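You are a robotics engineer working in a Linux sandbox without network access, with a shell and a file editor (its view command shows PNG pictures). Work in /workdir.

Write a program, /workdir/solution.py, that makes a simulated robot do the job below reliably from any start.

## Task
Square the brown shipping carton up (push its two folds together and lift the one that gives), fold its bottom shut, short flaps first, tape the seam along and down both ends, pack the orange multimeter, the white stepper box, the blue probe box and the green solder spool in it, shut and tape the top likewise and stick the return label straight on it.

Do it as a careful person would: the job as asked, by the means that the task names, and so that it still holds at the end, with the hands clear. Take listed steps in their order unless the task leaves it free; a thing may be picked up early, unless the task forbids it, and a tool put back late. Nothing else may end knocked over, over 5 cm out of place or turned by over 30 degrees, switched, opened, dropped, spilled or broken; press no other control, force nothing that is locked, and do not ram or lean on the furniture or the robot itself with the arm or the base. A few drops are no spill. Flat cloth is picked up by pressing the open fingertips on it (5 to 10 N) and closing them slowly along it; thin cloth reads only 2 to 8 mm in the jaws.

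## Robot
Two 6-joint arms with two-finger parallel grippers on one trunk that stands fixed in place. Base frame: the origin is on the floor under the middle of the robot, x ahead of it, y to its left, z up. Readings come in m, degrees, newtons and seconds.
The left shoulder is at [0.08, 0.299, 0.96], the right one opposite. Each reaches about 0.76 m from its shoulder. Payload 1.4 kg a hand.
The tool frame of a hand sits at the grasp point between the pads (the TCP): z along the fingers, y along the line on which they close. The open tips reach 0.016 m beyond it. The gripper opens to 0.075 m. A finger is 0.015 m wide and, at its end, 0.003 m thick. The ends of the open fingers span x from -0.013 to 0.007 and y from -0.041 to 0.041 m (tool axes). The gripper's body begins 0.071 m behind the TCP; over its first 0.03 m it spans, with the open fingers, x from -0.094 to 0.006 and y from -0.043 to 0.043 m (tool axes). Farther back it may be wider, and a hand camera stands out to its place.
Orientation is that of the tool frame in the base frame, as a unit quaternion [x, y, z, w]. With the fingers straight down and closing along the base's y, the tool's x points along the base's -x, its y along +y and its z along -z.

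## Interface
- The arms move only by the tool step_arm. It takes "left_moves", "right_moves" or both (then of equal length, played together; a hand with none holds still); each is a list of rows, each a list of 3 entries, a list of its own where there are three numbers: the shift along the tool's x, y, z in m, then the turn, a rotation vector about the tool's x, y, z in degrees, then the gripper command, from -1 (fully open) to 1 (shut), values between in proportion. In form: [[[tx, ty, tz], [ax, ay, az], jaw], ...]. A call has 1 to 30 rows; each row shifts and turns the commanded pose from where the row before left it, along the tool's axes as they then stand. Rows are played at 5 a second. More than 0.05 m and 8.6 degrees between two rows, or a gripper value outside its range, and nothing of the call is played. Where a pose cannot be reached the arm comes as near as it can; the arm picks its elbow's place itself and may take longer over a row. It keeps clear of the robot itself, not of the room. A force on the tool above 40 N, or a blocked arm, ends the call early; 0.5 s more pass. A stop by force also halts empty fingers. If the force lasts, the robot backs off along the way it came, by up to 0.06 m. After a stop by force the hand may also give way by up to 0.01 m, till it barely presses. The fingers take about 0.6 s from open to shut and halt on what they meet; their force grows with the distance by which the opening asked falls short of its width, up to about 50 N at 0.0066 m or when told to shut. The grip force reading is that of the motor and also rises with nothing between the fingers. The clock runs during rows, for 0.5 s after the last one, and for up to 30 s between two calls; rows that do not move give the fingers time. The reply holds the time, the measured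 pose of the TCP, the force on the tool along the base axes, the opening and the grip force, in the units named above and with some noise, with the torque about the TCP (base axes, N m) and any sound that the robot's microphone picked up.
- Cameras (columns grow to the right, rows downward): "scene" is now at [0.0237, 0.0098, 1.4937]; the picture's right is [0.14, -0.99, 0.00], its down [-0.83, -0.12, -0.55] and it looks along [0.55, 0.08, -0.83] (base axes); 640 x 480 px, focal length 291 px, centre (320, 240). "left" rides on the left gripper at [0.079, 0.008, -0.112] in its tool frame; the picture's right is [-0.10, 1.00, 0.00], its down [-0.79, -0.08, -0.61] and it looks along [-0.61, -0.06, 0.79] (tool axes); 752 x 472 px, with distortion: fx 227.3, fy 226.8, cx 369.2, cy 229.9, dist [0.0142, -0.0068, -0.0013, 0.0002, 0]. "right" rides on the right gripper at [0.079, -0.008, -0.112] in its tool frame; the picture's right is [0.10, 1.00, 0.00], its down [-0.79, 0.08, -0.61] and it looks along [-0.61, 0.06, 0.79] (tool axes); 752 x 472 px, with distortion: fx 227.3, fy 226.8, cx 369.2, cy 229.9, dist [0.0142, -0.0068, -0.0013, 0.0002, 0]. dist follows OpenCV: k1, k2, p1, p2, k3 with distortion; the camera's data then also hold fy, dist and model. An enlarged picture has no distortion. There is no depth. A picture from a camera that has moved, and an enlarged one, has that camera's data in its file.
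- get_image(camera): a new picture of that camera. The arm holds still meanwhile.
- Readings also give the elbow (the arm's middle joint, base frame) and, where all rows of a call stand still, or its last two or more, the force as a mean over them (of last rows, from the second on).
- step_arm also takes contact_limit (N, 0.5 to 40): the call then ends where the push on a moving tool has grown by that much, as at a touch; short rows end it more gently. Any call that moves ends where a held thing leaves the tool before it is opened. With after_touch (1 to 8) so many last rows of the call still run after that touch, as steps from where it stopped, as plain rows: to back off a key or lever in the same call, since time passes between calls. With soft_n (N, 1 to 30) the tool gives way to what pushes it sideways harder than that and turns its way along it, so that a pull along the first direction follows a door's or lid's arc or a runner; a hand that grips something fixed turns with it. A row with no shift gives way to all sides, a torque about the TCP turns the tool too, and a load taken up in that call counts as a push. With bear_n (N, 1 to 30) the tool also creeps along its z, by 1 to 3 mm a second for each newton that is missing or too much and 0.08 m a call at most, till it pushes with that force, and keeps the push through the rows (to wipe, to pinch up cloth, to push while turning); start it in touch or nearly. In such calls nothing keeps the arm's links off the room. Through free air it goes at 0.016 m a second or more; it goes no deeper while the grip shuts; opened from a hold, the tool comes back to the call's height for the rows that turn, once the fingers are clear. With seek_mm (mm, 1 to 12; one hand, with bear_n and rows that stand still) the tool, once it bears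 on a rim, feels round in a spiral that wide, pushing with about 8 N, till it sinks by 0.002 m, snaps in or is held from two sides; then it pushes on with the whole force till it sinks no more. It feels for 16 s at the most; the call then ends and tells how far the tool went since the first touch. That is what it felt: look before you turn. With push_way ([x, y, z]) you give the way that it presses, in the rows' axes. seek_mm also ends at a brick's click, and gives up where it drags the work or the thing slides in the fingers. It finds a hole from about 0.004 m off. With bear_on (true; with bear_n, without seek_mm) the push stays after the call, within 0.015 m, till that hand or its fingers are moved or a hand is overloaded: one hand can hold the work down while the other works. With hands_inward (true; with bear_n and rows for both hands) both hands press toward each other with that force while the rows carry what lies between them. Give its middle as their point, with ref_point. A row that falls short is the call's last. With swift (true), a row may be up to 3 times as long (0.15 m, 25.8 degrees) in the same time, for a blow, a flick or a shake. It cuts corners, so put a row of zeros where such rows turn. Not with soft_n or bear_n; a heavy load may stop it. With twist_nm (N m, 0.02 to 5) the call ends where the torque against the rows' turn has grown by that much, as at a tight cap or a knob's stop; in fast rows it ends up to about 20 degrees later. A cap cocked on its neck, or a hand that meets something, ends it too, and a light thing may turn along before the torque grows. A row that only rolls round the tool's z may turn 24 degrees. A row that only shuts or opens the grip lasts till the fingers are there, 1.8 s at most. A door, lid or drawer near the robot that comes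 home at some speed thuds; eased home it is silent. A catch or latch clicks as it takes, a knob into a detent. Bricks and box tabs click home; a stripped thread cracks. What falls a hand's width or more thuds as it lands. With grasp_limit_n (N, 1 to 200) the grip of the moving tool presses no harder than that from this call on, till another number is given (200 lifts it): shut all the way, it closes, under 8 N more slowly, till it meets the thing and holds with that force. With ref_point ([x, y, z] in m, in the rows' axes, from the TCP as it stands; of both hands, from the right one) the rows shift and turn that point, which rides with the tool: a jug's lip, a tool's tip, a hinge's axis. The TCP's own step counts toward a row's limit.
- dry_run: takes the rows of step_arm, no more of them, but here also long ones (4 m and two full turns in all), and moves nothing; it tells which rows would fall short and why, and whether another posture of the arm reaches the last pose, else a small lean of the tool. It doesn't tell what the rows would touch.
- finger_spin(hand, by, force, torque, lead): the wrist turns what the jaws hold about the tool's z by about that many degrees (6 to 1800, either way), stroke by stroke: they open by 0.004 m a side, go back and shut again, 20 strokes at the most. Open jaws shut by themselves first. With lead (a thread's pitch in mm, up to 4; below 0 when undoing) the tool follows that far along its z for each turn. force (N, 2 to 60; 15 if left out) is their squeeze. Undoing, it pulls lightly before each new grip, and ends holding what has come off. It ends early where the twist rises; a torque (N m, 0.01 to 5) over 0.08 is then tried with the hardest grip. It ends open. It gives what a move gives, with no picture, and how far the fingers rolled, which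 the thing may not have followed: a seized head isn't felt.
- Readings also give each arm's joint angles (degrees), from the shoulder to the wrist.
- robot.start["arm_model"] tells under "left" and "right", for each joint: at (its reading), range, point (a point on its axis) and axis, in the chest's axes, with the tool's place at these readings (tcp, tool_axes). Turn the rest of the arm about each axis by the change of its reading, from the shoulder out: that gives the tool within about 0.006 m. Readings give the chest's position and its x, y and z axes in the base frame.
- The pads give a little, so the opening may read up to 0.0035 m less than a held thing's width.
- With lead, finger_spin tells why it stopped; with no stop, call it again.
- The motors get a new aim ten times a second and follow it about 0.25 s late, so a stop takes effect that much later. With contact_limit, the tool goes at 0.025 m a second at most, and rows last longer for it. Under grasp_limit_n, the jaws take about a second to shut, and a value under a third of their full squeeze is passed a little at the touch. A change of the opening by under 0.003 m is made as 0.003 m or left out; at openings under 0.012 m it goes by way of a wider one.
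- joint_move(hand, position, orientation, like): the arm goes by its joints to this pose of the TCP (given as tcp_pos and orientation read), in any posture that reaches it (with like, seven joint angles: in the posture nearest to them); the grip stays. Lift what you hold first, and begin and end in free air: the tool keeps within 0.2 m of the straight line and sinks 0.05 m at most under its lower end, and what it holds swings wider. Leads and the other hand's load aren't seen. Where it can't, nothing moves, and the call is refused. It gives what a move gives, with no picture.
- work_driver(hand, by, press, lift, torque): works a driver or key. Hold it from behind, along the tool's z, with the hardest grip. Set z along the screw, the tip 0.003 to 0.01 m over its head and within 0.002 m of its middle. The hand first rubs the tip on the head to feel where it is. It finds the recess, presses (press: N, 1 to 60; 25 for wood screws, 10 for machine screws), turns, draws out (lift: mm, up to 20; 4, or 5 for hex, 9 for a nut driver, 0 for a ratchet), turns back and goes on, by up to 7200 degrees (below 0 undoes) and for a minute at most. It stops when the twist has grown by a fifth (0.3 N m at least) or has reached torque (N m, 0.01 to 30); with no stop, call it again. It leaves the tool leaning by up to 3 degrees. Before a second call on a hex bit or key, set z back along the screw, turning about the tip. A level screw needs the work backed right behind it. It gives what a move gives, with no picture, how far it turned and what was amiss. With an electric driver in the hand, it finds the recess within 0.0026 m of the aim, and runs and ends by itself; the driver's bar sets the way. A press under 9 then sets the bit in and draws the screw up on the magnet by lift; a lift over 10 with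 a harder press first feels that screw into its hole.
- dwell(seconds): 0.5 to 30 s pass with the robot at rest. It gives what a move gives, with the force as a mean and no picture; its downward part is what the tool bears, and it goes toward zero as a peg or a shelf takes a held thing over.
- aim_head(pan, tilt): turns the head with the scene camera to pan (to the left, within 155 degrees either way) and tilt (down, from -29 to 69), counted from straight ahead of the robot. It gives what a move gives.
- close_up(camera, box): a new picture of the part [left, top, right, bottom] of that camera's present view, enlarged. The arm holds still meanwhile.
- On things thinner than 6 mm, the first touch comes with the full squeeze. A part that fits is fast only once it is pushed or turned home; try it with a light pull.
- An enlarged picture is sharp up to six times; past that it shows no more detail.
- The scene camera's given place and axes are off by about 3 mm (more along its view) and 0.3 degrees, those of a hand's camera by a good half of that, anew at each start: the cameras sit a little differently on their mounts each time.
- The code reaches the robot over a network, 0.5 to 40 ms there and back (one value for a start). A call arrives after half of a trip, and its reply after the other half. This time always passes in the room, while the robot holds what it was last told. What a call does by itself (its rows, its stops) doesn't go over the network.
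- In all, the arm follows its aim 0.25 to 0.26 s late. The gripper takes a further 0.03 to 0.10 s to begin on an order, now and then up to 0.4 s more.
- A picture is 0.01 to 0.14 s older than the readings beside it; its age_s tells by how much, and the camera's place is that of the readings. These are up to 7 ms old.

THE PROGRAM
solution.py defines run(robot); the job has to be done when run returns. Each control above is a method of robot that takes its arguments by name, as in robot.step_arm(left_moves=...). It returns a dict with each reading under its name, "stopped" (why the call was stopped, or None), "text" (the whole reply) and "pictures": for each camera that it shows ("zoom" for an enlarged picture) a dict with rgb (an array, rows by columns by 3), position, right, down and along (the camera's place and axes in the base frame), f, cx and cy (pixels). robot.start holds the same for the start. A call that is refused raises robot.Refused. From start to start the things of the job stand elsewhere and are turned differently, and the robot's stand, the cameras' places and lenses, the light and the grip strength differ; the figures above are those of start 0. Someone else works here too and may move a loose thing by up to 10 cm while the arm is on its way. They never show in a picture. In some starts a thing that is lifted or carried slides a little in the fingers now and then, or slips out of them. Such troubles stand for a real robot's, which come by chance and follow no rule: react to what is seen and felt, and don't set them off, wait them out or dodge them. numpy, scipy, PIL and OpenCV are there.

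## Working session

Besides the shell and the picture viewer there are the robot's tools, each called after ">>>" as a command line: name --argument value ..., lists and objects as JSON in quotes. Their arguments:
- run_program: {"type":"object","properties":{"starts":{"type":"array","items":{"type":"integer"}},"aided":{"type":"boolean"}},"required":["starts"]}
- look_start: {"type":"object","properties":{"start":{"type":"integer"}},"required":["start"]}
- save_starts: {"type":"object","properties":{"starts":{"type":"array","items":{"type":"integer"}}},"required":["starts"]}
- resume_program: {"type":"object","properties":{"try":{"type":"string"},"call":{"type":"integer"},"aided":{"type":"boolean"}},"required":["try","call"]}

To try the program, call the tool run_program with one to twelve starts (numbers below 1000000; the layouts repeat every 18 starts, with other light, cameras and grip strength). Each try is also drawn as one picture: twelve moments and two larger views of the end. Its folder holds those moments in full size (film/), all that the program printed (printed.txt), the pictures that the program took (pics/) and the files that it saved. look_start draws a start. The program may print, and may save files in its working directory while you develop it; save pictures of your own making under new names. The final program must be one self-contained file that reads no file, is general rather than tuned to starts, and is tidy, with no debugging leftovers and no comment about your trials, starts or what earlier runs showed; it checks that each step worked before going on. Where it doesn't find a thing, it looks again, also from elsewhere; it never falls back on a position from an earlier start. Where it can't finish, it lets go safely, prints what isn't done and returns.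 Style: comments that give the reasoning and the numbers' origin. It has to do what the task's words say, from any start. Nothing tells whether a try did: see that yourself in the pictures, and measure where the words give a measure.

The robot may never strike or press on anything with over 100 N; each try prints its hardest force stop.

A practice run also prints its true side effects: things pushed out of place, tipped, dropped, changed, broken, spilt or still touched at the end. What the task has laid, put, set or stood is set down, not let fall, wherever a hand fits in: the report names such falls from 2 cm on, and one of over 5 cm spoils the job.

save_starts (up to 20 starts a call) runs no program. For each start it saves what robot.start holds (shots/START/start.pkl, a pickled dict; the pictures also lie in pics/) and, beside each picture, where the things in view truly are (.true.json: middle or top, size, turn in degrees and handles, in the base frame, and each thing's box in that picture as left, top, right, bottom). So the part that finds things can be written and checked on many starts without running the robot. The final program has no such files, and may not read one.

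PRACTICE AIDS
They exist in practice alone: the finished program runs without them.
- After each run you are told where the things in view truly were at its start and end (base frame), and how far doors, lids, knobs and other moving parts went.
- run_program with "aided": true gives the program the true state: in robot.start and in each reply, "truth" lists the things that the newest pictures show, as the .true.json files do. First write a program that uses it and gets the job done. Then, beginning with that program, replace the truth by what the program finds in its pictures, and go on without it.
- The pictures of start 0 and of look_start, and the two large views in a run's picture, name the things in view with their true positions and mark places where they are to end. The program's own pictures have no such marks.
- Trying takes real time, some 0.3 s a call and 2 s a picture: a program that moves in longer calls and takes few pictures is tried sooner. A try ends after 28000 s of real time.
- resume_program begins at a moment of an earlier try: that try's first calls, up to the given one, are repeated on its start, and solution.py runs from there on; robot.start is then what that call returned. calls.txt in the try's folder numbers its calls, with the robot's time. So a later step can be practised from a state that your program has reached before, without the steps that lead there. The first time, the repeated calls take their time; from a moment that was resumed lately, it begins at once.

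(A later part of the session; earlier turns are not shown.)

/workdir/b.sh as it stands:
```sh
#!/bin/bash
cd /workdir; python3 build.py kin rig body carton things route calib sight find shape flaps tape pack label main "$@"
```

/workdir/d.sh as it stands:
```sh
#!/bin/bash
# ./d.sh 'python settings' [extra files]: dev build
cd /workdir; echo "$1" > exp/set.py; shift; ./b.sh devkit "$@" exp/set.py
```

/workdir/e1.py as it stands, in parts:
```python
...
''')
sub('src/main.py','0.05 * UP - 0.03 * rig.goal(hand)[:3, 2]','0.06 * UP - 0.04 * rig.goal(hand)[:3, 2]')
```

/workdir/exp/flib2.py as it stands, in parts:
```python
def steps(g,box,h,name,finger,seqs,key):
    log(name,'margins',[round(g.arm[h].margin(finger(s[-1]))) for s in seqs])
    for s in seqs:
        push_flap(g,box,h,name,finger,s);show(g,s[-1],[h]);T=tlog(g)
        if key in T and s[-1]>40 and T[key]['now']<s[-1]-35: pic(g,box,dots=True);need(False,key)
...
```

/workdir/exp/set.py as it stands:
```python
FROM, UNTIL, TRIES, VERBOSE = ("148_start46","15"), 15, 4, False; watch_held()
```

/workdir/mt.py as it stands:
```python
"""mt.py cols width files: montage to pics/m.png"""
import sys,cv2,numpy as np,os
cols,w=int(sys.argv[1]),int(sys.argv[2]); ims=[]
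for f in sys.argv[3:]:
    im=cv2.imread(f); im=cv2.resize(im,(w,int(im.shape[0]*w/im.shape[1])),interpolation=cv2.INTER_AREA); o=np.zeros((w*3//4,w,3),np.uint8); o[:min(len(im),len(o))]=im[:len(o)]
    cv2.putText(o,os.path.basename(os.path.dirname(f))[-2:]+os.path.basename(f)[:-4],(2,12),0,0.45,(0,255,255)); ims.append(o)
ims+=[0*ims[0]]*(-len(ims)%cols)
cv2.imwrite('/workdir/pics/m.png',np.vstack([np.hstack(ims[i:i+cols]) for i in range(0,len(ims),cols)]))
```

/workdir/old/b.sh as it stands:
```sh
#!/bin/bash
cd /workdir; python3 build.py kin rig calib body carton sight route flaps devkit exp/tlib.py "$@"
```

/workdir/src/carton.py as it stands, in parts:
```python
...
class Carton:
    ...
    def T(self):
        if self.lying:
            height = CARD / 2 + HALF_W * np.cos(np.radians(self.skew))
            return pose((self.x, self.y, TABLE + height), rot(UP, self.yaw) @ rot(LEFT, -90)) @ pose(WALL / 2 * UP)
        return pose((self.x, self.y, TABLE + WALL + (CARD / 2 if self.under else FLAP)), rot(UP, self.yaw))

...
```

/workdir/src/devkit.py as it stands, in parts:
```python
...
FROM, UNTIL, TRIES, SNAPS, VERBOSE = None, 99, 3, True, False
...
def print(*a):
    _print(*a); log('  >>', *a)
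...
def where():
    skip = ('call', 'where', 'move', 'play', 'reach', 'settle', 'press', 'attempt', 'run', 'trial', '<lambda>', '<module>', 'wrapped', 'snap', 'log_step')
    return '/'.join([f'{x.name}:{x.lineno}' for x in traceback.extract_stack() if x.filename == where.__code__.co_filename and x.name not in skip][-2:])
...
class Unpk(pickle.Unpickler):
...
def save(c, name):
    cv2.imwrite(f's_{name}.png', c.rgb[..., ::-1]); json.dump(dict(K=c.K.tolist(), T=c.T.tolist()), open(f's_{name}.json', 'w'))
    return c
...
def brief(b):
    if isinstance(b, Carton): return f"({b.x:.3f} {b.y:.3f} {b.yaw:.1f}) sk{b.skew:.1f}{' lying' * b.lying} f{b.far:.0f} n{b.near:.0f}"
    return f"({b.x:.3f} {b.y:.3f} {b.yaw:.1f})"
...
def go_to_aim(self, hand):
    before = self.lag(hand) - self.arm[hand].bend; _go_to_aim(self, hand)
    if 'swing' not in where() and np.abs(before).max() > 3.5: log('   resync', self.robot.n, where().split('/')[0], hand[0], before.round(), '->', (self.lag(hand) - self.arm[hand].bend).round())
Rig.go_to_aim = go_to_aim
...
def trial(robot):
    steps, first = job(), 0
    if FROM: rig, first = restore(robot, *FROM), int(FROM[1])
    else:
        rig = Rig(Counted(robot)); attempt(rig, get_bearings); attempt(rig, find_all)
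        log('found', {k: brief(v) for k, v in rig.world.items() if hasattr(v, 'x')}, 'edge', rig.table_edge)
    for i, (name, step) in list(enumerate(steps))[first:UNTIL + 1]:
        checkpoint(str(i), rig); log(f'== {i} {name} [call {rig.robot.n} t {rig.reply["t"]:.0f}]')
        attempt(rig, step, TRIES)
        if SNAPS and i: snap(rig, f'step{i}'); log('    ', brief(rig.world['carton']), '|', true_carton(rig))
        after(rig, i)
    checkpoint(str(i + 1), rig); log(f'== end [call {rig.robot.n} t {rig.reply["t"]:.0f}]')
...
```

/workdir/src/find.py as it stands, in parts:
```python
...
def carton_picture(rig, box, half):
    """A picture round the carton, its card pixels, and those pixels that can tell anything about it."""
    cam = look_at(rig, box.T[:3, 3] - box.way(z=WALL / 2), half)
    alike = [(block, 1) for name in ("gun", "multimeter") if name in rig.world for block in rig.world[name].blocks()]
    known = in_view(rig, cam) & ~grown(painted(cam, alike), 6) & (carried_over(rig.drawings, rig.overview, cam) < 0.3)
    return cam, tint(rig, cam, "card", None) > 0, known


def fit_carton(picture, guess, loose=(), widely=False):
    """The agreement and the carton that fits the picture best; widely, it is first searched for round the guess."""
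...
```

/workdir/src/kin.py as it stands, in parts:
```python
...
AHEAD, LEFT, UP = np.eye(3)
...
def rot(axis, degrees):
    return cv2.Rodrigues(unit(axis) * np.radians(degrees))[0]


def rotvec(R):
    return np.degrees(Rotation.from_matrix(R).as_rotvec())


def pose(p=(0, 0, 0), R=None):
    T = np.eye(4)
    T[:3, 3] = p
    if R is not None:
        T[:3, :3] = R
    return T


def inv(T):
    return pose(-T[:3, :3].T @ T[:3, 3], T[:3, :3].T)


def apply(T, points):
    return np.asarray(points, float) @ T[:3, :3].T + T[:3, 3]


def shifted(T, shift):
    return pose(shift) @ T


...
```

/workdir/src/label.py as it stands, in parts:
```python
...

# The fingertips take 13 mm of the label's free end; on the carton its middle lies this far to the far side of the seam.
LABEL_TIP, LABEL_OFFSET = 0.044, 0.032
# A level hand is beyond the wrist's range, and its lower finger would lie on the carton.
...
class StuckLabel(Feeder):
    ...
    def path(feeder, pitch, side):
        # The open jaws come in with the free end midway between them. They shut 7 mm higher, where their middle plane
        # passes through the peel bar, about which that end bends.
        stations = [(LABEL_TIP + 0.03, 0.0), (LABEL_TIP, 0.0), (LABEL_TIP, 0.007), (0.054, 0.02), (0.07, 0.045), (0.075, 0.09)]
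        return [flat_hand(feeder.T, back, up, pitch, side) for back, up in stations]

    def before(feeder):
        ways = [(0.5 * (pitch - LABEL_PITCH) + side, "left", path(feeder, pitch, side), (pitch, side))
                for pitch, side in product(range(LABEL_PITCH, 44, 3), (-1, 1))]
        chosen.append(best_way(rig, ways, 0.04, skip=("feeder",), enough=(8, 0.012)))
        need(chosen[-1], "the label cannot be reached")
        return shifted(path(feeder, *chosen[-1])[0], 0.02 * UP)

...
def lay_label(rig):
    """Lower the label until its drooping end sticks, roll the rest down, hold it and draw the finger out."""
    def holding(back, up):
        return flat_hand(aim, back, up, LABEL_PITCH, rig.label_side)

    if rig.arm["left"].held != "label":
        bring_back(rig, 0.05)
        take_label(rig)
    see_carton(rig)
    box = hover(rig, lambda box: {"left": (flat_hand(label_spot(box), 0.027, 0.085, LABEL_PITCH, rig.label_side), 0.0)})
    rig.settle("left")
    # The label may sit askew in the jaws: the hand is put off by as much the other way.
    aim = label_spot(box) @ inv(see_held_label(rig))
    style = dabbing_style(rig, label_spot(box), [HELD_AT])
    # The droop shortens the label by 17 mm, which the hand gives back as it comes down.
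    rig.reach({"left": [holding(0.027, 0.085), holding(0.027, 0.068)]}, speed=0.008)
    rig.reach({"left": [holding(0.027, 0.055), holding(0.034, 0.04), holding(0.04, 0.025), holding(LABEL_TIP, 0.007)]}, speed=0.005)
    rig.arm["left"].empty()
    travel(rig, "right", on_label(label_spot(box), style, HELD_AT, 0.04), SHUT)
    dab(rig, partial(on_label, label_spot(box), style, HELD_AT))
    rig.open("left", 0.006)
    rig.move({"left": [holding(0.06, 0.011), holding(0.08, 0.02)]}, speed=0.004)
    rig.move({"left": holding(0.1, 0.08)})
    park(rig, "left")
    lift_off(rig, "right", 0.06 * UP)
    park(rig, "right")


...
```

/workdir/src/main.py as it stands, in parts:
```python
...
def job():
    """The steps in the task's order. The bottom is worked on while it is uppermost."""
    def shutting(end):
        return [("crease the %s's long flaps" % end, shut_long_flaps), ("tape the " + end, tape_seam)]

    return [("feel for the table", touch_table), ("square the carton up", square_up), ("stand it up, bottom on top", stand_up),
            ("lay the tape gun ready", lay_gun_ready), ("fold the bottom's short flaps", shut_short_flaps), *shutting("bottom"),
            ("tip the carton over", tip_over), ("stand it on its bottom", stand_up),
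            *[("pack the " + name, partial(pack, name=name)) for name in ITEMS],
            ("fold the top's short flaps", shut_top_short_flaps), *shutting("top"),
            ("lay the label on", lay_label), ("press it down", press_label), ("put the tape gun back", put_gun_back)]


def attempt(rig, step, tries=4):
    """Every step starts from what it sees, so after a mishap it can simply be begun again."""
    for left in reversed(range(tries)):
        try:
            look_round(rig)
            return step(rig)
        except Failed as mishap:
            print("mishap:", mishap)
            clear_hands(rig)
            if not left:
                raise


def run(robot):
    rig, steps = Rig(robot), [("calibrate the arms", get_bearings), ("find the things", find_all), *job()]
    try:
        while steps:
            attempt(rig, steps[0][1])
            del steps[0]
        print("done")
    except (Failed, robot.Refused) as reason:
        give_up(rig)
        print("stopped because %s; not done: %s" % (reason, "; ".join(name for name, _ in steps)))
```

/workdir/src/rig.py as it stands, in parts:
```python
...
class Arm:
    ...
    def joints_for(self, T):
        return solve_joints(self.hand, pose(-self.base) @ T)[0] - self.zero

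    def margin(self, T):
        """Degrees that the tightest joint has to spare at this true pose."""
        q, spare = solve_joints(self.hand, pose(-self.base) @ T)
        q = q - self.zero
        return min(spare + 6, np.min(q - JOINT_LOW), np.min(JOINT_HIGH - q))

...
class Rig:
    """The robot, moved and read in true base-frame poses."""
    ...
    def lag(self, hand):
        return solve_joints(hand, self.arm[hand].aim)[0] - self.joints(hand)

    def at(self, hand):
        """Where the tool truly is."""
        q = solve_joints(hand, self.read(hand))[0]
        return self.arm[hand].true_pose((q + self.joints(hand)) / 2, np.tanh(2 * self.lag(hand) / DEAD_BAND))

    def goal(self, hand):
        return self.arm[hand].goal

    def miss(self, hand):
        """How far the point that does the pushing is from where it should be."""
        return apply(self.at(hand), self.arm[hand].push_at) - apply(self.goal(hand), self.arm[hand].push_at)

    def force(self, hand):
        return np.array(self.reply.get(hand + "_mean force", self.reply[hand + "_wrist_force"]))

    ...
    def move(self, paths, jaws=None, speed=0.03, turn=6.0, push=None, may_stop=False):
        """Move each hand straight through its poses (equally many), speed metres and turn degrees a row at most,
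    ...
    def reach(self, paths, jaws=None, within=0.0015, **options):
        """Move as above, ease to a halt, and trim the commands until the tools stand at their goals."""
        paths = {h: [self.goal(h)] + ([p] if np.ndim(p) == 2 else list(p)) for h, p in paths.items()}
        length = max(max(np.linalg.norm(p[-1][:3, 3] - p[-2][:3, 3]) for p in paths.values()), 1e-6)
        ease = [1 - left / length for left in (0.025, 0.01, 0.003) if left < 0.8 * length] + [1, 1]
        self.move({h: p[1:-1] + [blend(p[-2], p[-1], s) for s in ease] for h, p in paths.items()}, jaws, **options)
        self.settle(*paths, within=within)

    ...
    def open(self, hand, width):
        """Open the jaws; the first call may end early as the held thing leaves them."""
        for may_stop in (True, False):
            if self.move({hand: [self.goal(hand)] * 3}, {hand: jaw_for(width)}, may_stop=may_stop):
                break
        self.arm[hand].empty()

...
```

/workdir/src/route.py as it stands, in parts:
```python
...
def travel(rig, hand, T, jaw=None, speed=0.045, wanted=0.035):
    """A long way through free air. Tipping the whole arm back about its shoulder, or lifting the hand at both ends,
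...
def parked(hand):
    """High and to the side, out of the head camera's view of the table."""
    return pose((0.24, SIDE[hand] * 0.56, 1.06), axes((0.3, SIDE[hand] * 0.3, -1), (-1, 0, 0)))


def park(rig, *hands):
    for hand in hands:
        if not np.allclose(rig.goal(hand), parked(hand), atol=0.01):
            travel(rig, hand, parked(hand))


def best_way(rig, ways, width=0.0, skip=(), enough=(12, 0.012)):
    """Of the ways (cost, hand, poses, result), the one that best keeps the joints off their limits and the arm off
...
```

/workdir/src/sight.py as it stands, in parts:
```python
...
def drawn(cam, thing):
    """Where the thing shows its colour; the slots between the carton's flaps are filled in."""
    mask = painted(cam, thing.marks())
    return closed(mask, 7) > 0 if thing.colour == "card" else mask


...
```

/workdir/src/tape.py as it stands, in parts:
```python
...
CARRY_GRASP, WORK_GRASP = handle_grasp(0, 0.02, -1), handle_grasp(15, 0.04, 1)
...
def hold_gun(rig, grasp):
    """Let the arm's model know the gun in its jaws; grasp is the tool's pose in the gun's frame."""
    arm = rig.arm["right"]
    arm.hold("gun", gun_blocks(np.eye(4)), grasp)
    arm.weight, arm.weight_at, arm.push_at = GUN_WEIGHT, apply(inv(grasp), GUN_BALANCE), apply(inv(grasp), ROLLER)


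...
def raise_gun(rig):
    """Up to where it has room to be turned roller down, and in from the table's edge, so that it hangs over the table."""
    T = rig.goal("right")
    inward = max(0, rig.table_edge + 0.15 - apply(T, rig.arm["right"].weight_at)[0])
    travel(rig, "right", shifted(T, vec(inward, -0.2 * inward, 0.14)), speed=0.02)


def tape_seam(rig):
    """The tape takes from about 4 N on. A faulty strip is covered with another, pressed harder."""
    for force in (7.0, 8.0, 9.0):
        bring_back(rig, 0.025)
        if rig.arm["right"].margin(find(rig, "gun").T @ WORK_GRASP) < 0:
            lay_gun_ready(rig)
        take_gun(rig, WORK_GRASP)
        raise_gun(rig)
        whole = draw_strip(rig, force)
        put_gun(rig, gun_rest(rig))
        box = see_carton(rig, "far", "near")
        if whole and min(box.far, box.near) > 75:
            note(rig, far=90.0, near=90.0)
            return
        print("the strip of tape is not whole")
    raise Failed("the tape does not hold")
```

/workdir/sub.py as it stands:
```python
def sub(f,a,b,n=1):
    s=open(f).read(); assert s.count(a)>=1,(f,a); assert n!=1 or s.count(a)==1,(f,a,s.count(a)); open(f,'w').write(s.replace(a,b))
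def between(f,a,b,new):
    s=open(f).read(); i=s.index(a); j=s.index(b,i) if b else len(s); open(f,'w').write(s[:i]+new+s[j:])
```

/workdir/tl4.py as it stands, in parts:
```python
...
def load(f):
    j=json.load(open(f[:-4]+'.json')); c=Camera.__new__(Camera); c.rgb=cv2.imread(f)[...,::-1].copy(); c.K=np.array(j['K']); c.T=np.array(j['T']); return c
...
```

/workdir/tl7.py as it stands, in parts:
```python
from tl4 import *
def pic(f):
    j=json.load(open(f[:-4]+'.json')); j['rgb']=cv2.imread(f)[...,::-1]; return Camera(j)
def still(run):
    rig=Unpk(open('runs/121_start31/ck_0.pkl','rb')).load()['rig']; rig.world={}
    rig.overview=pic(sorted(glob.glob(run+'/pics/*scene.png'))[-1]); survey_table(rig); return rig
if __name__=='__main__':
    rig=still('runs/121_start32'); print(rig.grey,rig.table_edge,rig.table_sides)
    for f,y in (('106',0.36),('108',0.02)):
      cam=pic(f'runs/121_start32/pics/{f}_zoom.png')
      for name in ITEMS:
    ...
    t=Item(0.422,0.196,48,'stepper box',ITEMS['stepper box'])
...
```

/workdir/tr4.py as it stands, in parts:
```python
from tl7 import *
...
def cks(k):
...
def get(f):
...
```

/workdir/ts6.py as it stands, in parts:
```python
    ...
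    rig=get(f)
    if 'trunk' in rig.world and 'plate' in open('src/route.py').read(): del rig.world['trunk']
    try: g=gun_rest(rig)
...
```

View /workdir/pics/m.png

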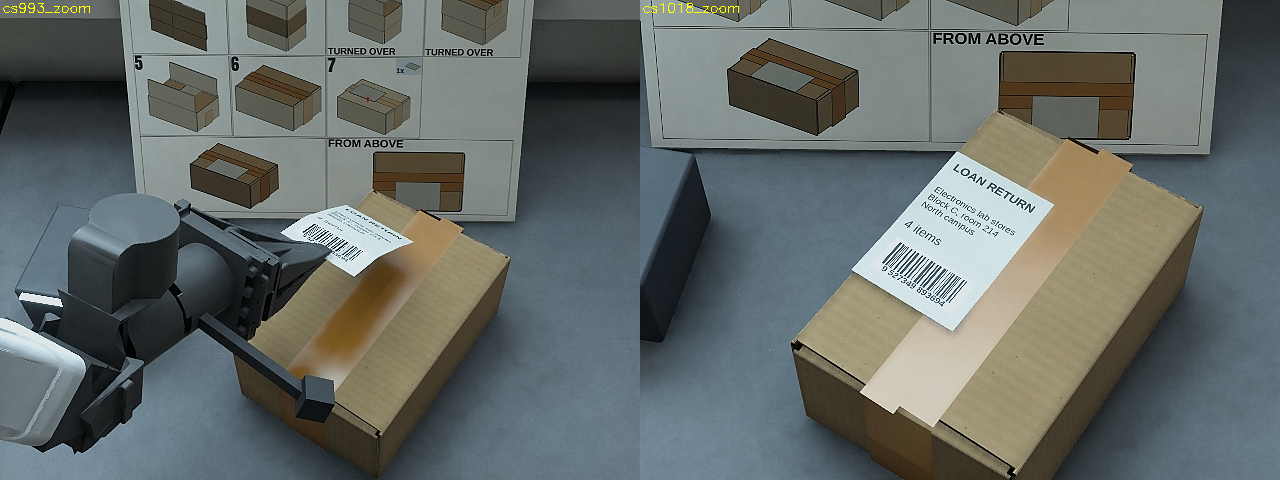

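```bash
cd /workdir && ./d.sh 'FROM=None' && cat > tl10.py <<'EOF'
from tr4 import *
import re
for f in sorted(glob.glob('runs/1[2-4]?_*/ck_18.pkl')):
    d=Unpk(open(f,'rb')).load(); rig=d['rig']; box=rig.world['carton']; t=d['truth'].get('return label')
    if not t: continue
    p=apply(inv(box.T),np.array(t['centre'])+rig.offset*0)
    l=[x.strip() for x in open(os.path.dirname(f)+'/log.txt') if x.strip().startswith('label ')]
    print(f.split('/')[1],(1000*p[:2]).round(0),l)
EOF
python3 tl10.py
```

```text
120_start29 [37. -6.] ['label 938 [2. 3.] 0.3']
121_start31 [37. -7.] ['label 894 [-2.  1.] 0.5']
121_start33 [36. -4.] ['label 859 [3. 2.] -0.0']
121_start34 [34. -7.] ['label 882 [-4.  1.] 0.0']
121_start38 [ 35. -11.] ['label 870 [2. 1.] 0.9']
123_start31 [37. -7.] []
124_start31 [37. -7.] []
125_start34 [34. -7.] []
134_start36 [30. -8.] ['label 838 [-3.  0.] -0.4']
134_start37 [37. -8.] ['label 927 [-9. -4.] 0.4']
134_start50 [36.  2.] ['label 1026 [ 6. -1.] 0.5']
134_start53 [41. -4.] ['label 937 [-3. -2.] 0.5']
137_start50 [296. -20.] ['label 967 [ 3. -0.] 0.3']
138_start41 [34. -9.] ['label 1031 [-4. -0.] 1.3']
138_start42 [38.  5.] ['label 1003 [-1.  7.] 1.9']
138_start43 [33. -4.] ['label 892 [-3. -1.] 0.2']
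138_start44 [30. -4.] ['label 897 [ 0. -2.] 0.2']
148_start45 [31.  2.] ['label 922 [2. 1.] 0.4']
148_start47 [28. -3.] ['label 873 [2. 1.] 1.0']
148_start48 [35. -1.] ['label 885 [5. 1.] 0.6']
148_start49 [51. -2.] ['label 944 [-5.  1.] 1.1']
148_start51 [33. -2.] ['label 924 [-0.  4.] 1.0']
```

```bash
cd /workdir && ls runs/148_start49/ | grep -E "step1[5-8].*png"; tail -9 runs/148_start49/log.txt; python3 vr.py runs/148_start49 | tr '|' '\n' | tail -26 | tr '\n' '|'
```

```text
s_0919_step15.png
s_0963_step16.png
s_1041_step17.png
s_1070_step18.png
== 16 lay the label on [call 919 t 2013]
   label 944 [-5.  1.] 1.1
     (0.474 -0.032 54.2) sk2.7 f90 n85 | [0.511, 0.024, 0.787] y-38 t90 
== 17 press it down [call 963 t 2112]
  >> the label is 0.1 degrees off the seam
     (0.464 -0.041 52.2) sk2.7 f90 n85 | [0.511, 0.024, 0.787] y-38 t90 
== 18 put the tape gun back [call 1041 t 2218]
     (0.464 -0.041 52.2) sk2.7 f90 n85 | [0.511, 0.024, 0.787] y-38 t90 
== end [call 1070 t 2274]
 984 0.18 | 985 0.18 | 990 0.18 | 1000 0.18 | 1002 0.25 | 1006 0.23 | 1025 0.19 | 1026 0.25 | 1027 0.25 | 1028 0.18 | 1029 0.29 | 1030 0.18 | 1031 0.15 | 1100 0.18 | 1101 0.29 | 1102 0.18 | 1103 0.15 | 1104 0.19 | 1105 0.25 | 1106 0.25 | 1110 0.24 | 1115 r | 1121 r | 1133 0.24 | 1134 0.19 | 
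```

```bash
cd /workdir && python3 mt.py 3 426 runs/148_start49/pics/{1006,1028,1103}_zoom.png
```

```text
(no output)
```

View /workdir/pics/m.png

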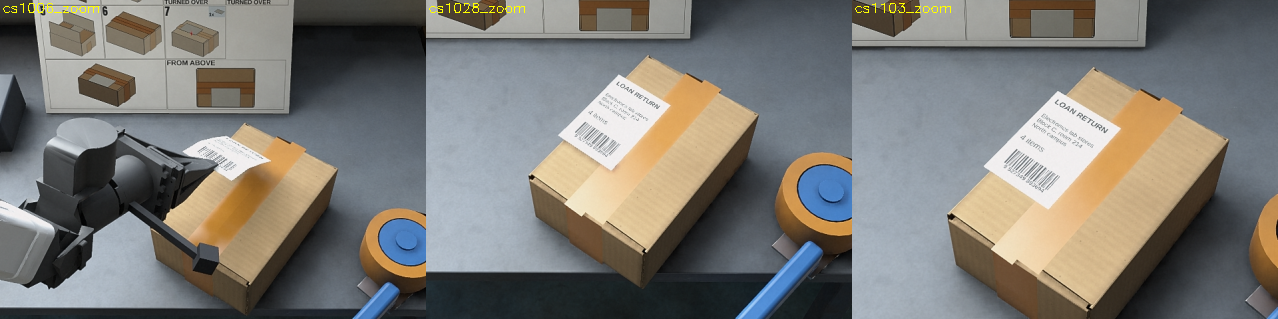

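```bash
cd /workdir && cat > tc2.py <<'EOF'
from tr4 import *
run,ck=sys.argv[1:3]
rig=get(f'runs/{run}/ck_{ck}.pkl'); ims=[]
for n in sys.argv[3:]:
    cam=pic(f'runs/{run}/pics/{n}_zoom.png'); cam.T=pose(rig.offset)@cam.T@rig.head_mount
    look_at_=lambda *a: cam
    carton_picture.__globals__['look_at']=look_at_
    P=carton_picture(rig,rig.world['carton'],0.19)
    for g in (rig.world['carton'],replace(rig.world['carton'],far=90.,near=90.)):
      for loose in ((),('far','near')):
        a,b=fit_carton(P,g,loose); print(n,loose,round(a,2),brief(b))
    im=cam.rgb[...,::-1].copy(); im[P[1]]=im[P[1]]*0.6+np.array([0,0,100]); im[~P[2]]//=3
    cv2.drawContours(im,cv2.findContours(drawn(cam,b).astype(np.uint8),cv2.RETR_LIST,cv2.CHAIN_APPROX_NONE)[0],-1,(0,255,0)); ims.append(im)
cv2.imwrite('pics/m.png',np.hstack(ims))
EOF
python3 tc2.py 148_start49 16 985 1000
```

```text
Traceback (most recent call last):
  File "/workdir/tc2.py", line 2, in <module>
    run,ck=sys.argv[1:3]
           ^^^
NameError: name 'sys' is not defined. Did you forget to import 'sys'?
```

```bash
cd /workdir && sed -i '1a import sys' tc2.py && python3 tc2.py 148_start49 16 985 1000
```

```text
985 () 0.0 (0.474 -0.033 54.3) sk2.7 f90 n90
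985 ('far', 'near') 0.0 (0.474 -0.033 54.3) sk2.7 f90 n90
985 () 0.0 (0.474 -0.033 54.3) sk2.7 f90 n90
985 ('far', 'near') 0.0 (0.474 -0.033 54.3) sk2.7 f90 n90
1000 () 0.92 (0.474 -0.033 54.3) sk2.7 f90 n90
1000 ('far', 'near') 0.93 (0.474 -0.032 54.1) sk2.7 f90 n85
1000 () 0.92 (0.474 -0.033 54.3) sk2.7 f90 n90
1000 ('far', 'near') 0.93 (0.474 -0.032 54.1) sk2.7 f90 n85
```

```bash
cd /workdir && python3 tc2.py 148_start49 16 1000 1002 1006 1025 1028 | awk 'NR%4==1'; cat runs/148_start49/calls.txt | sed -n 935,964p | tr '\n' ';'
```

```text
1000 () 0.92 (0.474 -0.033 54.3) sk2.7 f90 n90
1002 () 0.77 (0.474 -0.033 53.8) sk2.7 f90 n90
1006 () 0.81 (0.473 -0.034 54.0) sk2.7 f90 n90
1025 () 0.78 (0.464 -0.042 52.1) sk2.7 f90 n90
1028 () 0.77 (0.464 -0.042 52.2) sk2.7 f90 n90
935 2039.1 s step_arm;936 2041.1 s step_arm;937 2044.8 s step_arm;938 2044.8 s close_up;939 2054.2 s step_arm;940 2054.2 s close_up;941 2055.3 s step_arm;942 2056.5 s step_arm;943 2057.6 s step_arm;944 2057.7 s close_up;945 2059.3 s step_arm;946 2060.5 s step_arm;947 2061.6 s step_arm;948 2062.8 s step_arm;949 2066.7 s step_arm;950 2067.9 s step_arm;951 2069.0 s step_arm;952 2070.2 s step_arm;953 2080.5 s step_arm;954 2081.4 s step_arm;955 2083.4 s step_arm;956 2084.7 s step_arm;957 2087.5 s step_arm;958 2088.6 s step_arm;959 2099.9 s step_arm;960 2100.9 s step_arm;961 2101.8 s step_arm;962 2112.4 s step_arm;963 2112.5 s close_up;964 2112.5 s close_up;
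```

```bash
cd /workdir && cat > exp/x.py <<'EOF'
def follow(*names):
    plain = Rig.move
    def wrapped(self, paths, *a, **k):
        ok = plain(self, paths, *a, **k)
        w = where().split('/')[-1]
        if any(n in w for n in names) and not any(x.name == 'settle' for x in traceback.extract_stack()):
            P = carton_picture(self, self.world['carton'], 0.19); save(P[0], f'{self.robot.n:04d}_f')
            a, b = fit_carton(P, self.world['carton'])
            log('   ', where(), f'[{self.robot.n}]', round(a, 2), brief(b)[:20], *[f"{h[0]}: miss{(self.miss(h)*1000).round(0)} F{self.force(h).round(0)}" for h in paths])
        return ok
    Rig.move = wrapped
EOF
./d.sh 'FROM, UNTIL, TRIES, VERBOSE = ("148_start49","16"), 16, 1, False; watch_held(); follow("lay_label","dab","travel","lift_off")' exp/x.py
```

```text
(no output)
```

>>> resume_program --try "148_start49" --call 919

```text
start 49: the program ran to its end; ended at 2115 s after 57 calls; force stops 1, the hardest at 40 N; side effects: none; picture: runs/151_start49/film.png
truly, at the start (base frame, m): brown shipping carton middle [0.537, 0.175, 0.742], turned -90.0 degrees; orange multimeter middle [0.509, 0.4, 0.755], turned -106.0 degrees; brown shipping carton inside top [0.497, 0.175, 0.818], turned -90.0 degrees; white stepper box middle [0.391, 0.542, 0.759], turned 61.0 degrees; blue probe box middle [0.542, 0.482, 0.752], turned 95.0 degrees; green solder spool middle [0.542, -0.31, 0.754], turned -75.0 degrees; return label middle [0.647, 0.41, 0.815], turned -90.0 degrees; brown shipping carton left bottom flap middle [0.457, 0.21, 0.748], turned to 0.0 degrees (shut 90.0, open 0.0); brown shipping carton back bottom flap middle [0.453, 0.025, 0.751], turned to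 0.0 degrees (shut 90.0, open 0.0); brown shipping carton front bottom flap middle [0.453, 0.175, 0.742], turned to 0.0 degrees (shut 90.0, open 0.0); brown shipping carton left wall middle [0.537, 0.21, 0.748], turned to 2.0 degrees (shut 90.0, open 0.0); white sleeve middle [0.449, 0.636, 0.762], turned 90.0 degrees; white sleeve middle [0.449, 0.662, 0.762], turned 90.0 degrees; brown shipping carton back wall middle [0.537, 0.025, 0.751], turned to 178.0 degrees (shut 90.0, open 0.0); label feeder middle [0.673, 0.41, 0.777], turned -90.0 degrees; white sleeve middle [0.449, 0.688, 0.762], turned 90.0 degrees
truly, at the end (base frame, m): brown shipping carton middle [0.517, 0.03, 0.787], turned -35.0 degrees; orange multimeter middle [0.472, 0.019, 0.762], turned -126.0 degrees; brown shipping carton inside top [0.473, -0.032, 0.748], turned -35.0 degrees; white stepper box middle [0.438, -0.039, 0.765], turned 57.0 degrees; blue probe box middle [0.542, -0.039, 0.759], turned 55.0 degrees; green solder spool middle [0.5, -0.066, 0.761], turned -22.0 degrees; return label middle [0.499, -0.003, 0.836], turned -126.0 degrees; white sleeve middle [0.449, 0.636, 0.762], turned 90.0 degrees; white sleeve middle [0.449, 0.662, 0.762], turned 90.0 degrees; digit tube middle [0.507, -0.561, 0.778], turned -65.0 degrees; white sleeve middle [0.449, 0.688, 0.762], turned 90.0 degrees; digit tube middle [0.507, -0.515, 0.778], turned -104.0 degrees; white sleeve middle [0.449, 0.714, 0.762], turned 90.0 degrees; digit tube middle [0.507, -0.469, 0.778], turned -82.0 degrees; ball castor middle [0.494, 0.675, 0.765], turned -90.0 degrees; red thumb nut middle [0.408, 0.784, 0.746], turned -90.0 degrees
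truly, parts that move: brown shipping carton left bottom flap turns from 90 (shut) to 0 (open) degrees: 0 at the start, 0 to 129.2 on the way, 89.7 at the end; brown shipping carton back bottom flap turns from 90 (shut) to 0 (open) degrees: 0 at the start, -10.8 to 90.3 on the way, 90 at the end; brown shipping carton front bottom flap turns from 90 (shut) to 0 (open) degrees: 0 at the start, -1.9 to 90.3 on the way, 90 at the end; brown shipping carton left wall turns from 90 (shut) to 0 (open) degrees: 2 at the start, 2 to 135 on the way, 87.6 at the end; brown shipping carton back wall turns from 90 (shut) to 0 (open) degrees: 178 at the start, 45 to 178 on the way, 92.4 at the end; brown shipping carton left top flap turns from 90 (shut) to 0 (open) degrees: 0 at the start, 0 to 116.4 on the way, 89.9 at the end; brown shipping carton front top flap turns from 90 (shut) to 0 (open) degrees: 0 at the start, -9.9 to 90.3 on the way, 90.2 at the end; brown shipping carton back top flap turns from 90 (shut) to 0 (open) degrees: 0 at the start, -2.8 to 90.3 on the way, 89.9 at the end
```

```bash
cd /workdir && cat runs/151_start49/log.txt
```

```text
== 16 lay the label on [call 919 t 2013]
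    come_over:1258/travel:796 [925] 0.95 (0.474 -0.032 54.3)  l: miss[ 2. 11.  0.] F[1. 1. 4.]
    hover:1389/travel:796 [942] 0.92 (0.474 -0.032 54.3)  l: miss[4. 8. 1.] F[ 0. -0.  4.]
   label 947 [-6. -4.] 0.9
    lay_label:2368 [949] 0.92 (0.474 -0.032 54.3)  l: miss[ 6. 13. -0.] F[-0. -0.  4.]
    lay_label:2369 [953] 0.84 (0.473 -0.032 54.2)  l: miss[4. 7. 3.] F[ 0. -3.  4.]
    lay_label:2371/travel:796 [958] 0.77 (0.473 -0.035 55.1)  r: miss[-4. -1. -0.] F[-15.  -5.  -3.]
    lay_label:2372/dab:2349 [960] 0.77 (0.473 -0.035 55.2)  r: miss[-4. -0. -9.] F[9. 3. 1.]
    lay_label:2372/dab:2350 [962] 0.77 (0.472 -0.035 55.3)  r: miss[-5.  1.  1.] F[ 5.  1. 11.]
    lay_label:2374 [965] 0.74 (0.473 -0.036 55.3)  l: miss[-0.  4. -4.] F[ 4. -4. -5.]
    lay_label:2375 [967] 0.78 (0.473 -0.036 55.3)  l: miss[ 8.  7. 12.] F[ 4. -3. -4.]
    park:815/travel:796 [969] 0.79 (0.474 -0.036 54.9)  l: miss[-1. 10.  3.] F[ 2. -0. -5.]
    lay_label:2377/lift_off:1413 [971] 0.78 (0.474 -0.036 55.0)  r: miss[-5.  3.  1.] F[-2. -1. -0.]
    lay_label:2377/lift_off:1414 [973] 0.8 (0.474 -0.036 55.0)  r: miss[2. 4. 7.] F[-12.  -4.  -1.]
    park:815/travel:796 [975] 0.8 (0.474 -0.037 55.0)  r: miss[-2. -7.  1.] F[ 5. -4.  5.]
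     (0.474 -0.032 54.3) sk2.7 f90 n86 | 
== end [call 976 t 2115]
```

```bash
cd /workdir && cat >> exp/x.py <<'EOF'
def joints_log(hand, *names):
    plain = Rig.move
    def wrapped(self, paths, *a, **k):
        ok = plain(self, paths, *a, **k)
        w = where()
        if any(n in w for n in names) and hand in paths:
            arm = self.arm[hand]; s = 'S' if any(x.name == 'settle' for x in traceback.extract_stack()) else ' '
            log(w[-4:], s, self.robot.n, 'miss', (self.miss(hand)*1000).round(0), 'q', arm.joints_for(arm.goal).round(1), 'dq', (arm.joints_for(self.at(hand)) - arm.joints_for(arm.goal)).round(1), 'lag', self.lag(hand).round(1), 'h', arm.heading.round(1), 'trim', arm.trim.round(1))
        return ok
    Rig.move = wrapped
EOF
./d.sh 'FROM, UNTIL, TRIES, VERBOSE = ("148_start49","16"), 16, 1, False; watch_held(); joints_log("left","lay_label")' exp/x.py
```

```text
(no output)
```

>>> resume_program --try "148_start49" --call 919

```text
start 49: the program ran to its end; ended at 2114 s after 45 calls; force stops 0; side effects: none; picture: runs/152_start49/film.png
truly, at the start (base frame, m): brown shipping carton middle [0.537, 0.175, 0.742], turned -90.0 degrees; orange multimeter middle [0.509, 0.4, 0.755], turned -106.0 degrees; brown shipping carton inside top [0.497, 0.175, 0.818], turned -90.0 degrees; white stepper box middle [0.391, 0.542, 0.759], turned 61.0 degrees; blue probe box middle [0.542, 0.482, 0.752], turned 95.0 degrees; green solder spool middle [0.542, -0.31, 0.754], turned -75.0 degrees; return label middle [0.647, 0.41, 0.815], turned -90.0 degrees; brown shipping carton left bottom flap middle [0.457, 0.21, 0.748], turned to 0.0 degrees (shut 90.0, open 0.0); brown shipping carton back bottom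 flap middle [0.453, 0.025, 0.751], turned to 0.0 degrees (shut 90.0, open 0.0); brown shipping carton front bottom flap middle [0.453, 0.175, 0.742], turned to 0.0 degrees (shut 90.0, open 0.0); brown shipping carton left wall middle [0.537, 0.21, 0.748], turned to 2.0 degrees (shut 90.0, open 0.0); white sleeve middle [0.449, 0.636, 0.762], turned 90.0 degrees; white sleeve middle [0.449, 0.662, 0.762], turned 90.0 degrees; brown shipping carton back wall middle [0.537, 0.025, 0.751], turned to 178.0 degrees (shut 90.0, open 0.0); label feeder middle [0.673, 0.41, 0.777], turned -90.0 degrees; white sleeve middle [0.449, 0.688, 0.762], turned 90.0 degrees
truly, at the end (base frame, m): brown shipping carton middle [0.518, 0.027, 0.787], turned -36.0 degrees; return label middle [0.497, -0.004, 0.835], turned -126.0 degrees; white sleeve middle [0.449, 0.636, 0.762], turned 90.0 degrees; white sleeve middle [0.449, 0.662, 0.762], turned 90.0 degrees; white sleeve middle [0.449, 0.688, 0.762], turned 90.0 degrees; digit tube middle [0.507, -0.561, 0.778], turned -65.0 degrees; digit tube middle [0.507, -0.515, 0.778], turned -104.0 degrees; white sleeve middle [0.449, 0.714, 0.762], turned 90.0 degrees; digit tube middle [0.507, -0.469, 0.778], turned -82.0 degrees; ball castor middle [0.494, 0.675, 0.765], turned -90.0 degrees; red thumb nut middle [0.408, 0.784, 0.746], turned -90.0 degrees; digit tube middle [0.559, -0.561, 0.778], turned -118.0 degrees; digit tube middle [0.559, -0.515, 0.778], turned -78.0 degrees; tube rack middle [0.533, -0.515, 0.748], turned -90.0 degrees; digit tube middle [0.559, -0.469, 0.778], turned -95.0 degrees; clock base middle [0.503, -0.74, 0.764], turned -90.0 degrees
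truly, parts that move: brown shipping carton left bottom flap turns from 90 (shut) to 0 (open) degrees: 0 at the start, 0 to 0 on the way, 0 at the end; brown shipping carton back bottom flap turns from 90 (shut) to 0 (open) degrees: 0 at the start, 0 to 90 on the way, 90 at the end; brown shipping carton front bottom flap turns from 90 (shut) to 0 (open) degrees: 0 at the start, 0 to 0 on the way, 0 at the end; brown shipping carton left wall turns from 90 (shut) to 0 (open) degrees: 2 at the start, 2 to 87.6 on the way, 87.6 at the end; brown shipping carton back wall turns from 90 (shut) to 0 (open) degrees: 178 at the start, 92.4 to 178 on the way, 92.4 at the end; brown shipping carton front top flap turns from 90 (shut) to 0 (open) degrees: 90.3 at the start, 90.2 to 90.3 on the way, 90.2 at the end; brown shipping carton left top flap turns from 90 (shut) to 0 (open) degrees: 89.9 at the start, 89.9 to 89.9 on the way, 89.9 at the end; brown shipping carton back top flap turns from 90 (shut) to 0 (open) degrees: 90.1 at the start, 89.9 to 90.1 on the way, 89.9 at the end
```

```bash
cd /workdir && cat runs/152_start49/log.txt | sed 's/  */ /g; s/\[ /[/g; s/ \]/]/g; s/\. / /g' | tail -22
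```

```text
2310 933 miss [2 1 -3.] q [-21 47 118.1 -52.5 71.8 77.5] dq [-0.4 0.9 -1.1 0.5 -1.2 0.] lag [1.8 -2.7 2.1 0.8 1.9 1.1] h [1 -1 1 1 1 1.] trim [0.9 -0 0.1 -0.1 -0.1 0.4]
2310 S 934 miss [2 2 4.] q [-21 47 118.1 -52.5 71.8 77.5] dq [-0.2 -0.3 -0.4 0.5 -0.3 0.1] lag [2.1 -2.4 2.5 -1.7 2.3 1.] h [1 -1 1 -1 1 1.] trim [1.4 -1 1.3 0.2 1 0.4]
2310 S 935 miss [-1 -1 -3.] q [-21 47 118.1 -52.5 71.8 77.5] dq [0.1 0 0.1 0.5 0.1 -0.3] lag [2 0.9 2.4 -2.1 2.1 -0.4] h [1 1 1 -1 1 -1.] trim [1.6 -0.3 1.7 -0.3 1.4 0.2]
2310 S 936 miss [-1 -1 -2.] q [-21 47 118.1 -52.5 71.8 77.5] dq [0.1 0.1 0.2 0.1 0.1 -0.2] lag [2 0.9 2.3 -2.3 2.2 0.9] h [1 1 1 -1 1 1.] trim [1.6 -0.3 1.7 -0.8 1.4 -0.2]
2312 938 miss [1 11 1.] q [-22.7 27.5 126.2 -40.8 70.2 76.8] dq [-1.2 0.4 -0.7 -0.1 -0.4 -0.6] lag [1.1 -2.3 2.3 1 0.1 -0.3] h [-1 -1 0.8 1 -1 -1.] trim [0.8 -0.2 0.9 -0.4 0.7 -0.1]
2363 S 942 miss [-1 1 -2.] q [29.2 19.5 135 -43.3 85.4 83.4] dq [-0 0.1 0.4 -0.4 0.1 -0.2] lag [2.2 1.7 -1.5 1.6 2.4 1.5] h [1 1 -1 1 1 1.] trim [1.7 0.6 0.1 -0.2 1.7 0.5]
2363 S 943 miss [-5 -0 -5.] q [29.2 19.5 135 -43.3 85.4 83.4] dq [-0 0.1 0.4 0.4 -0.9 -0.1] lag [2.2 1.7 -1.9 1.1 0.2 1.5] h [1 1 -1 1 -1 1.] trim [1.7 0.6 -0.3 0.2 0.2 0.7]
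2363 S 944 miss [-2 -2 -1.] q [29.2 19.5 135 -43.3 85.4 83.4] dq [-0.1 0.1 -0.2 0.4 -0.9 0.] lag [2.2 1.7 -1.8 -1.5 1.6 1.5] h [1 1 -1 -1 1 1.] trim [1.7 0.6 -0.7 0.3 -0.2 0.7]
 label 945 [-3 3.] 1.2
2368 946 miss [-3 -2 1.] q [29.1 23.6 134.7 -47 84.2 82.9] dq [-0.2 -0.2 -0 0.4 -1.7 -0.1] lag [1.6 1.9 0.2 -1.5 0.5 -0.2] h [0.2 1 1 -1 -1 -1.] trim [1.4 0.5 -0.6 0.2 -0.1 0.6]
2368 S 947 miss [-2 -2 0.] q [29.1 23.6 134.7 -47 84.2 82.9] dq [-0.2 0.1 0.1 -0.4 -1.5 -0.2] lag [1.8 1.8 0.1 -1.1 2.3 -0.1] h [1 1 1 -1 1 -1.] trim [1.1 0.7 -0.6 -0.2 -0.1 0.6]
2368 S 948 miss [-0 0 3.] q [29.1 23.6 134.7 -47 84.2 82.9] dq [-0.1 -0.3 0.2 -0.3 -0.2 -0.2] lag [2 -1.1 -0 1.4 2.5 0.9] h [1 -1 1 1 1 1.] trim [1.3 0.3 -0.6 -0.3 1.4 -0.1]
2368 S 949 miss [1 1 3.] q [29.1 23.6 134.7 -47 84.2 82.9] dq [0 -0.3 0.2 -0.5 0.5 -0.1] lag [2 1.3 -1.2 1.8 2.1 1.1] h [1 1 -1 1 1 1.] trim [1.5 -0.3 0.2 0.1 1.7 0.1]
2369 950 miss [4 10 4.] q [28.7 35.8 139.1 -63.5 83.8 82.7] dq [-1.5 -0.8 0.6 0 -0.7 -0.1] lag [1.4 1.9 0.3 -1.4 0.5 0.] h [-1 1 1 -1 -1 -0.1] trim [0.8 -0.2 0.1 0 1 0.1]
2369 S 951 miss [3 7 3.] q [28.7 35.8 139.1 -63.5 83.8 82.7] dq [-1.1 -0.1 0.7 -1.3 -0.5 -0.1] lag [2.5 2.1 -1.7 -0.1 1.4 0.] h [1 1 -1 -1 1 -0.1] trim [1 0.7 0.2 0 -0 0.1]
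2369 S 952 miss [3 3 3.] q [28.7 35.8 139.1 -63.5 83.8 82.7] dq [-0.4 0.1 0.2 -1.2 0.2 -0.1] lag [2.9 2 -1.9 2.4 1.2 0.] h [1 1 -1 1 1 -0.1] trim [2.1 0.8 -0.5 -0.1 0.5 0.1]
2369 S 953 miss [3 2 3.] q [28.7 35.8 139.1 -63.5 83.8 82.7] dq [-0.3 0.1 0.2 -1.2 0.1 -0.] lag [3.2 2 -2 3.7 -0.8 0.] h [1 1 -1 1 -1 -0.1] trim [2.4 0.8 -0.7 1.1 0.3 0.1]
:440 957 miss [-3 -5 -1.] q [28.7 35.8 139.1 -63.5 83.8 82.7] dq [0.4 0.4 -0.3 -0.1 -0.9 -0.1] lag [2.5 1.7 -1.5 2.5 0.1 0.] h [1 1 -1 1 -1 -0.1] trim [2.4 0.8 -0.7 1.1 0.3 0.1]
2374 958 miss [-2 3 -4.] q [27.6 29.3 148.1 -66 82.9 82.3] dq [-0.8 0.1 0.1 0.9 -1.7 -0.6] lag [1.7 -1.3 0.3 -1.5 0.8 -0.2] h [-1 -1 1 -1 -1 -1.] trim [1.8 0.6 -0.5 0.8 0.2 0.]
2375 959 miss [6 6 13.] q [26.9 9.6 151.6 -49.8 82.2 82.1] dq [-1.9 -1.2 -0.1 -0.8 -2 -0.8] lag [2 -0.3 0.7 2.6 1 0.] h [-1 -1 1 1 -1 -1.] trim [0.9 0.3 -0.3 0.4 0.1 0.]
 (0.474 -0.033 54.3) sk2.7 f90 n86 | 
== end [call 964 t 2114]
```

```bash
cd /workdir && python3 - <<'EOF'
from sub import *
sub('src/route.py','''            travel(rig, hand, parked(hand))
''','''            travel(rig, hand, parked(hand))
            # A stop leaves the robot's own aim up to two degrees from the one that is noted here.
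            rig.go_to_aim(hand)
''')
sub('src/label.py','LABEL_TIP, LABEL_OFFSET = 0.044, 0.032','LABEL_TIP, LABEL_OFFSET = 0.044, 0.026')
sub('src/label.py','''# The fingertips take 13 mm of the label's free end; on the carton its middle lies this far to the far side of the seam.''',
'''# The fingertips take 13 mm of the label's free end. On the carton its middle lies this far to the far side of the seam:
# on one half, as the leaflet shows it, yet 14 mm from the edge, which is three times the arm's error.''')
sub('src/label.py','''    rig.reach({"left": [holding(0.027, 0.055), holding(0.034, 0.04), holding(0.04, 0.025), holding(LABEL_TIP, 0.007)]}, speed=0.005)
''','''    # At the end the hand may rest on the carton, so nothing is trimmed there: that would drag the carton along.
    rig.move({"left": [holding(0.027, 0.055), holding(0.034, 0.04), holding(0.04, 0.025)] + [holding(LABEL_TIP, 0.008)] * 3}, speed=0.005)
''')
between('src/tape.py','''    T = rig.goal("right")
    inward''','''def tape_seam''','''    T = rig.goal("right")
    wanted = max(0, rig.table_edge + 0.15 - apply(T, rig.arm["right"].weight_at)[0])
    ends = [(200 * (wanted - ahead) + 0.1 * abs(turn), pose(T[:3, 3] + (ahead, -0.2 * ahead, 0.14), rot(UP, turn) @ T[:3, :3]))
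            for ahead, turn in product(np.linspace(0, wanted, 5), (0, -12, 12))]
    end = best_way(rig, [(cost, "right", [end], end) for cost, end in ends], enough=(6, 0.02))
    travel(rig, "right", shifted(T, 0.14 * UP) if end is None else end, speed=0.02)


''')
sub('src/main.py','''def attempt(rig, step, tries=4):''','''def attempt(rig, name, step, tries=4):''')
sub('src/main.py','''print("mishap:", mishap)''','''print("could not %s: %s" % (name, mishap))''')
sub('src/main.py','''attempt(rig, steps[0][1])''','''attempt(rig, *steps[0])''')
sub('src/main.py','''"stand it up, bottom on top"''','''"stand the carton up, bottom on top"''')
sub('src/main.py','''"stand it on its bottom"''','''"stand the carton on its bottom"''')
sub('src/main.py','''"press it down"''','''"press the label down"''')
sub('src/devkit.py','attempt(rig, get_bearings); attempt(rig, find_all)','attempt(rig, "", get_bearings); attempt(rig, "", find_all)')
sub('src/devkit.py','attempt(rig, step, TRIES)','attempt(rig, "", step, TRIES)')
sub('src/devkit.py','''if 'swing' not in where() and np.abs(before).max() > 3.5:''','''if 'swing' not in where() and np.abs(before - self.lag(hand) + self.arm[hand].bend).max() > 1.2:''')
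sub('src/devkit.py','''hand[0], before.round(), '->', (self.lag(hand) - self.arm[hand].bend).round())''','''hand[0], (before - self.lag(hand) + self.arm[hand].bend).round(1))''')
EOF
sed -n '/^def raise_gun/,/^def tape_seam/p' src/tape.py; ./d.sh 'FROM=None'; cat > ts12.py <<'EOF'
from tr4 import *
G=raise_gun.__globals__
for lay,f in cks(6):
    rig=get(f); g=rig.world.pop('gun'); hold_gun(rig,WORK_GRASP); arm=rig.arm['right']; arm.goal=shifted(g.T@WORK_GRASP,0.04*UP); rig.reply=dict(rig.reply,right_width=0.022)
    out=[]; G['travel']=lambda rig,h,T,**k: out.append(T)
    raise_gun(rig); T=out[0]
    print(lay,brief(g),(1000*(T[:3,3]-arm.goal[:3,3])).round(),rotvec(T[:3,:3]@arm.goal[:3,:3].T)[2].round(),'in',round(1000*(apply(T,arm.weight_at)[0]-rig.table_edge)),round(arm.margin(T)),end=' | ')
EOF
python3 ts12.py | sed 's/  */ /g'
```

```text
def raise_gun(rig):
    """Up to where it has room to be turned roller down, and in from the table's edge, so that it hangs over the table."""
    T = rig.goal("right")
    wanted = max(0, rig.table_edge + 0.15 - apply(T, rig.arm["right"].weight_at)[0])
    ends = [(200 * (wanted - ahead) + 0.1 * abs(turn), pose(T[:3, 3] + (ahead, -0.2 * ahead, 0.14), rot(UP, turn) @ T[:3, :3]))
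            for ahead, turn in product(np.linspace(0, wanted, 5), (0, -12, 12))]
    end = best_way(rig, [(cost, "right", [end], end) for cost, end in ends], enough=(6, 0.02))
    travel(rig, "right", shifted(T, 0.14 * UP) if end is None else end, speed=0.02)


def tape_seam(rig):
0 (0.264 -0.202 -56.0) [108. -22. 140.] 0.0 in 150 16 | 1 (0.271 -0.523 40.1) [ 49. -10. 140.] 0.0 in 150 25 | 2 (0.261 -0.397 39.0) [ 98. -20. 140.] 0.0 in 150 8 | 3 (0.284 -0.223 -46.1) [112. -22. 140.] -12.0 in 140 11 | 4 (0.342 -0.181 -55.6) [ 31. -6. 140.] 0.0 in 150 21 | 5 (0.258 -0.496 51.0) [ 79. -16. 140.] 0.0 in 150 21 | 6 (0.266 -0.258 -58.5) [114. -23. 140.] 0.0 in 150 8 | 7 (0.262 -0.478 51.3) [ 71. -14. 140.] 0.0 in 150 23 | 8 (0.260 -0.416 51.8) [ 84. -17. 140.] 0.0 in 150 25 | 9 (0.265 -0.196 -59.1) [116. -23. 140.] 0.0 in 150 22 | 10 (0.302 -0.199 -56.9) [120. -24. 140.] 0.0 in 150 18 | 11 (0.265 -0.477 52.4) [ 78. -16. 140.] 0.0 in 150 21 | 12 (0.267 -0.240 -56.7) [112. -22. 140.] 0.0 in 150 9 | 13 (0.303 -0.177 -46.8) [121. -24. 140.] 0.0 in 150 7 | 14 (0.306 -0.259 -56.2) [114. -23. 140.] -12.0 in 138 13 | 15 (0.364 -0.358 51.8) [ 70. -14. 140.] 0.0 in 150 6 | 16 (0.263 -0.258 -56.0) [121. -24. 140.] -12.0 in 138 18 | 17 (0.258 -0.379 38.8) [ 58. -12. 140.] 12.0 in 138 17 | 
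```

```bash
cd /workdir && ./d.sh 'FROM, UNTIL, TRIES, VERBOSE = None, 1, 1, False; trace("square_up","swing_wall")'
```

```text
(no output)
```

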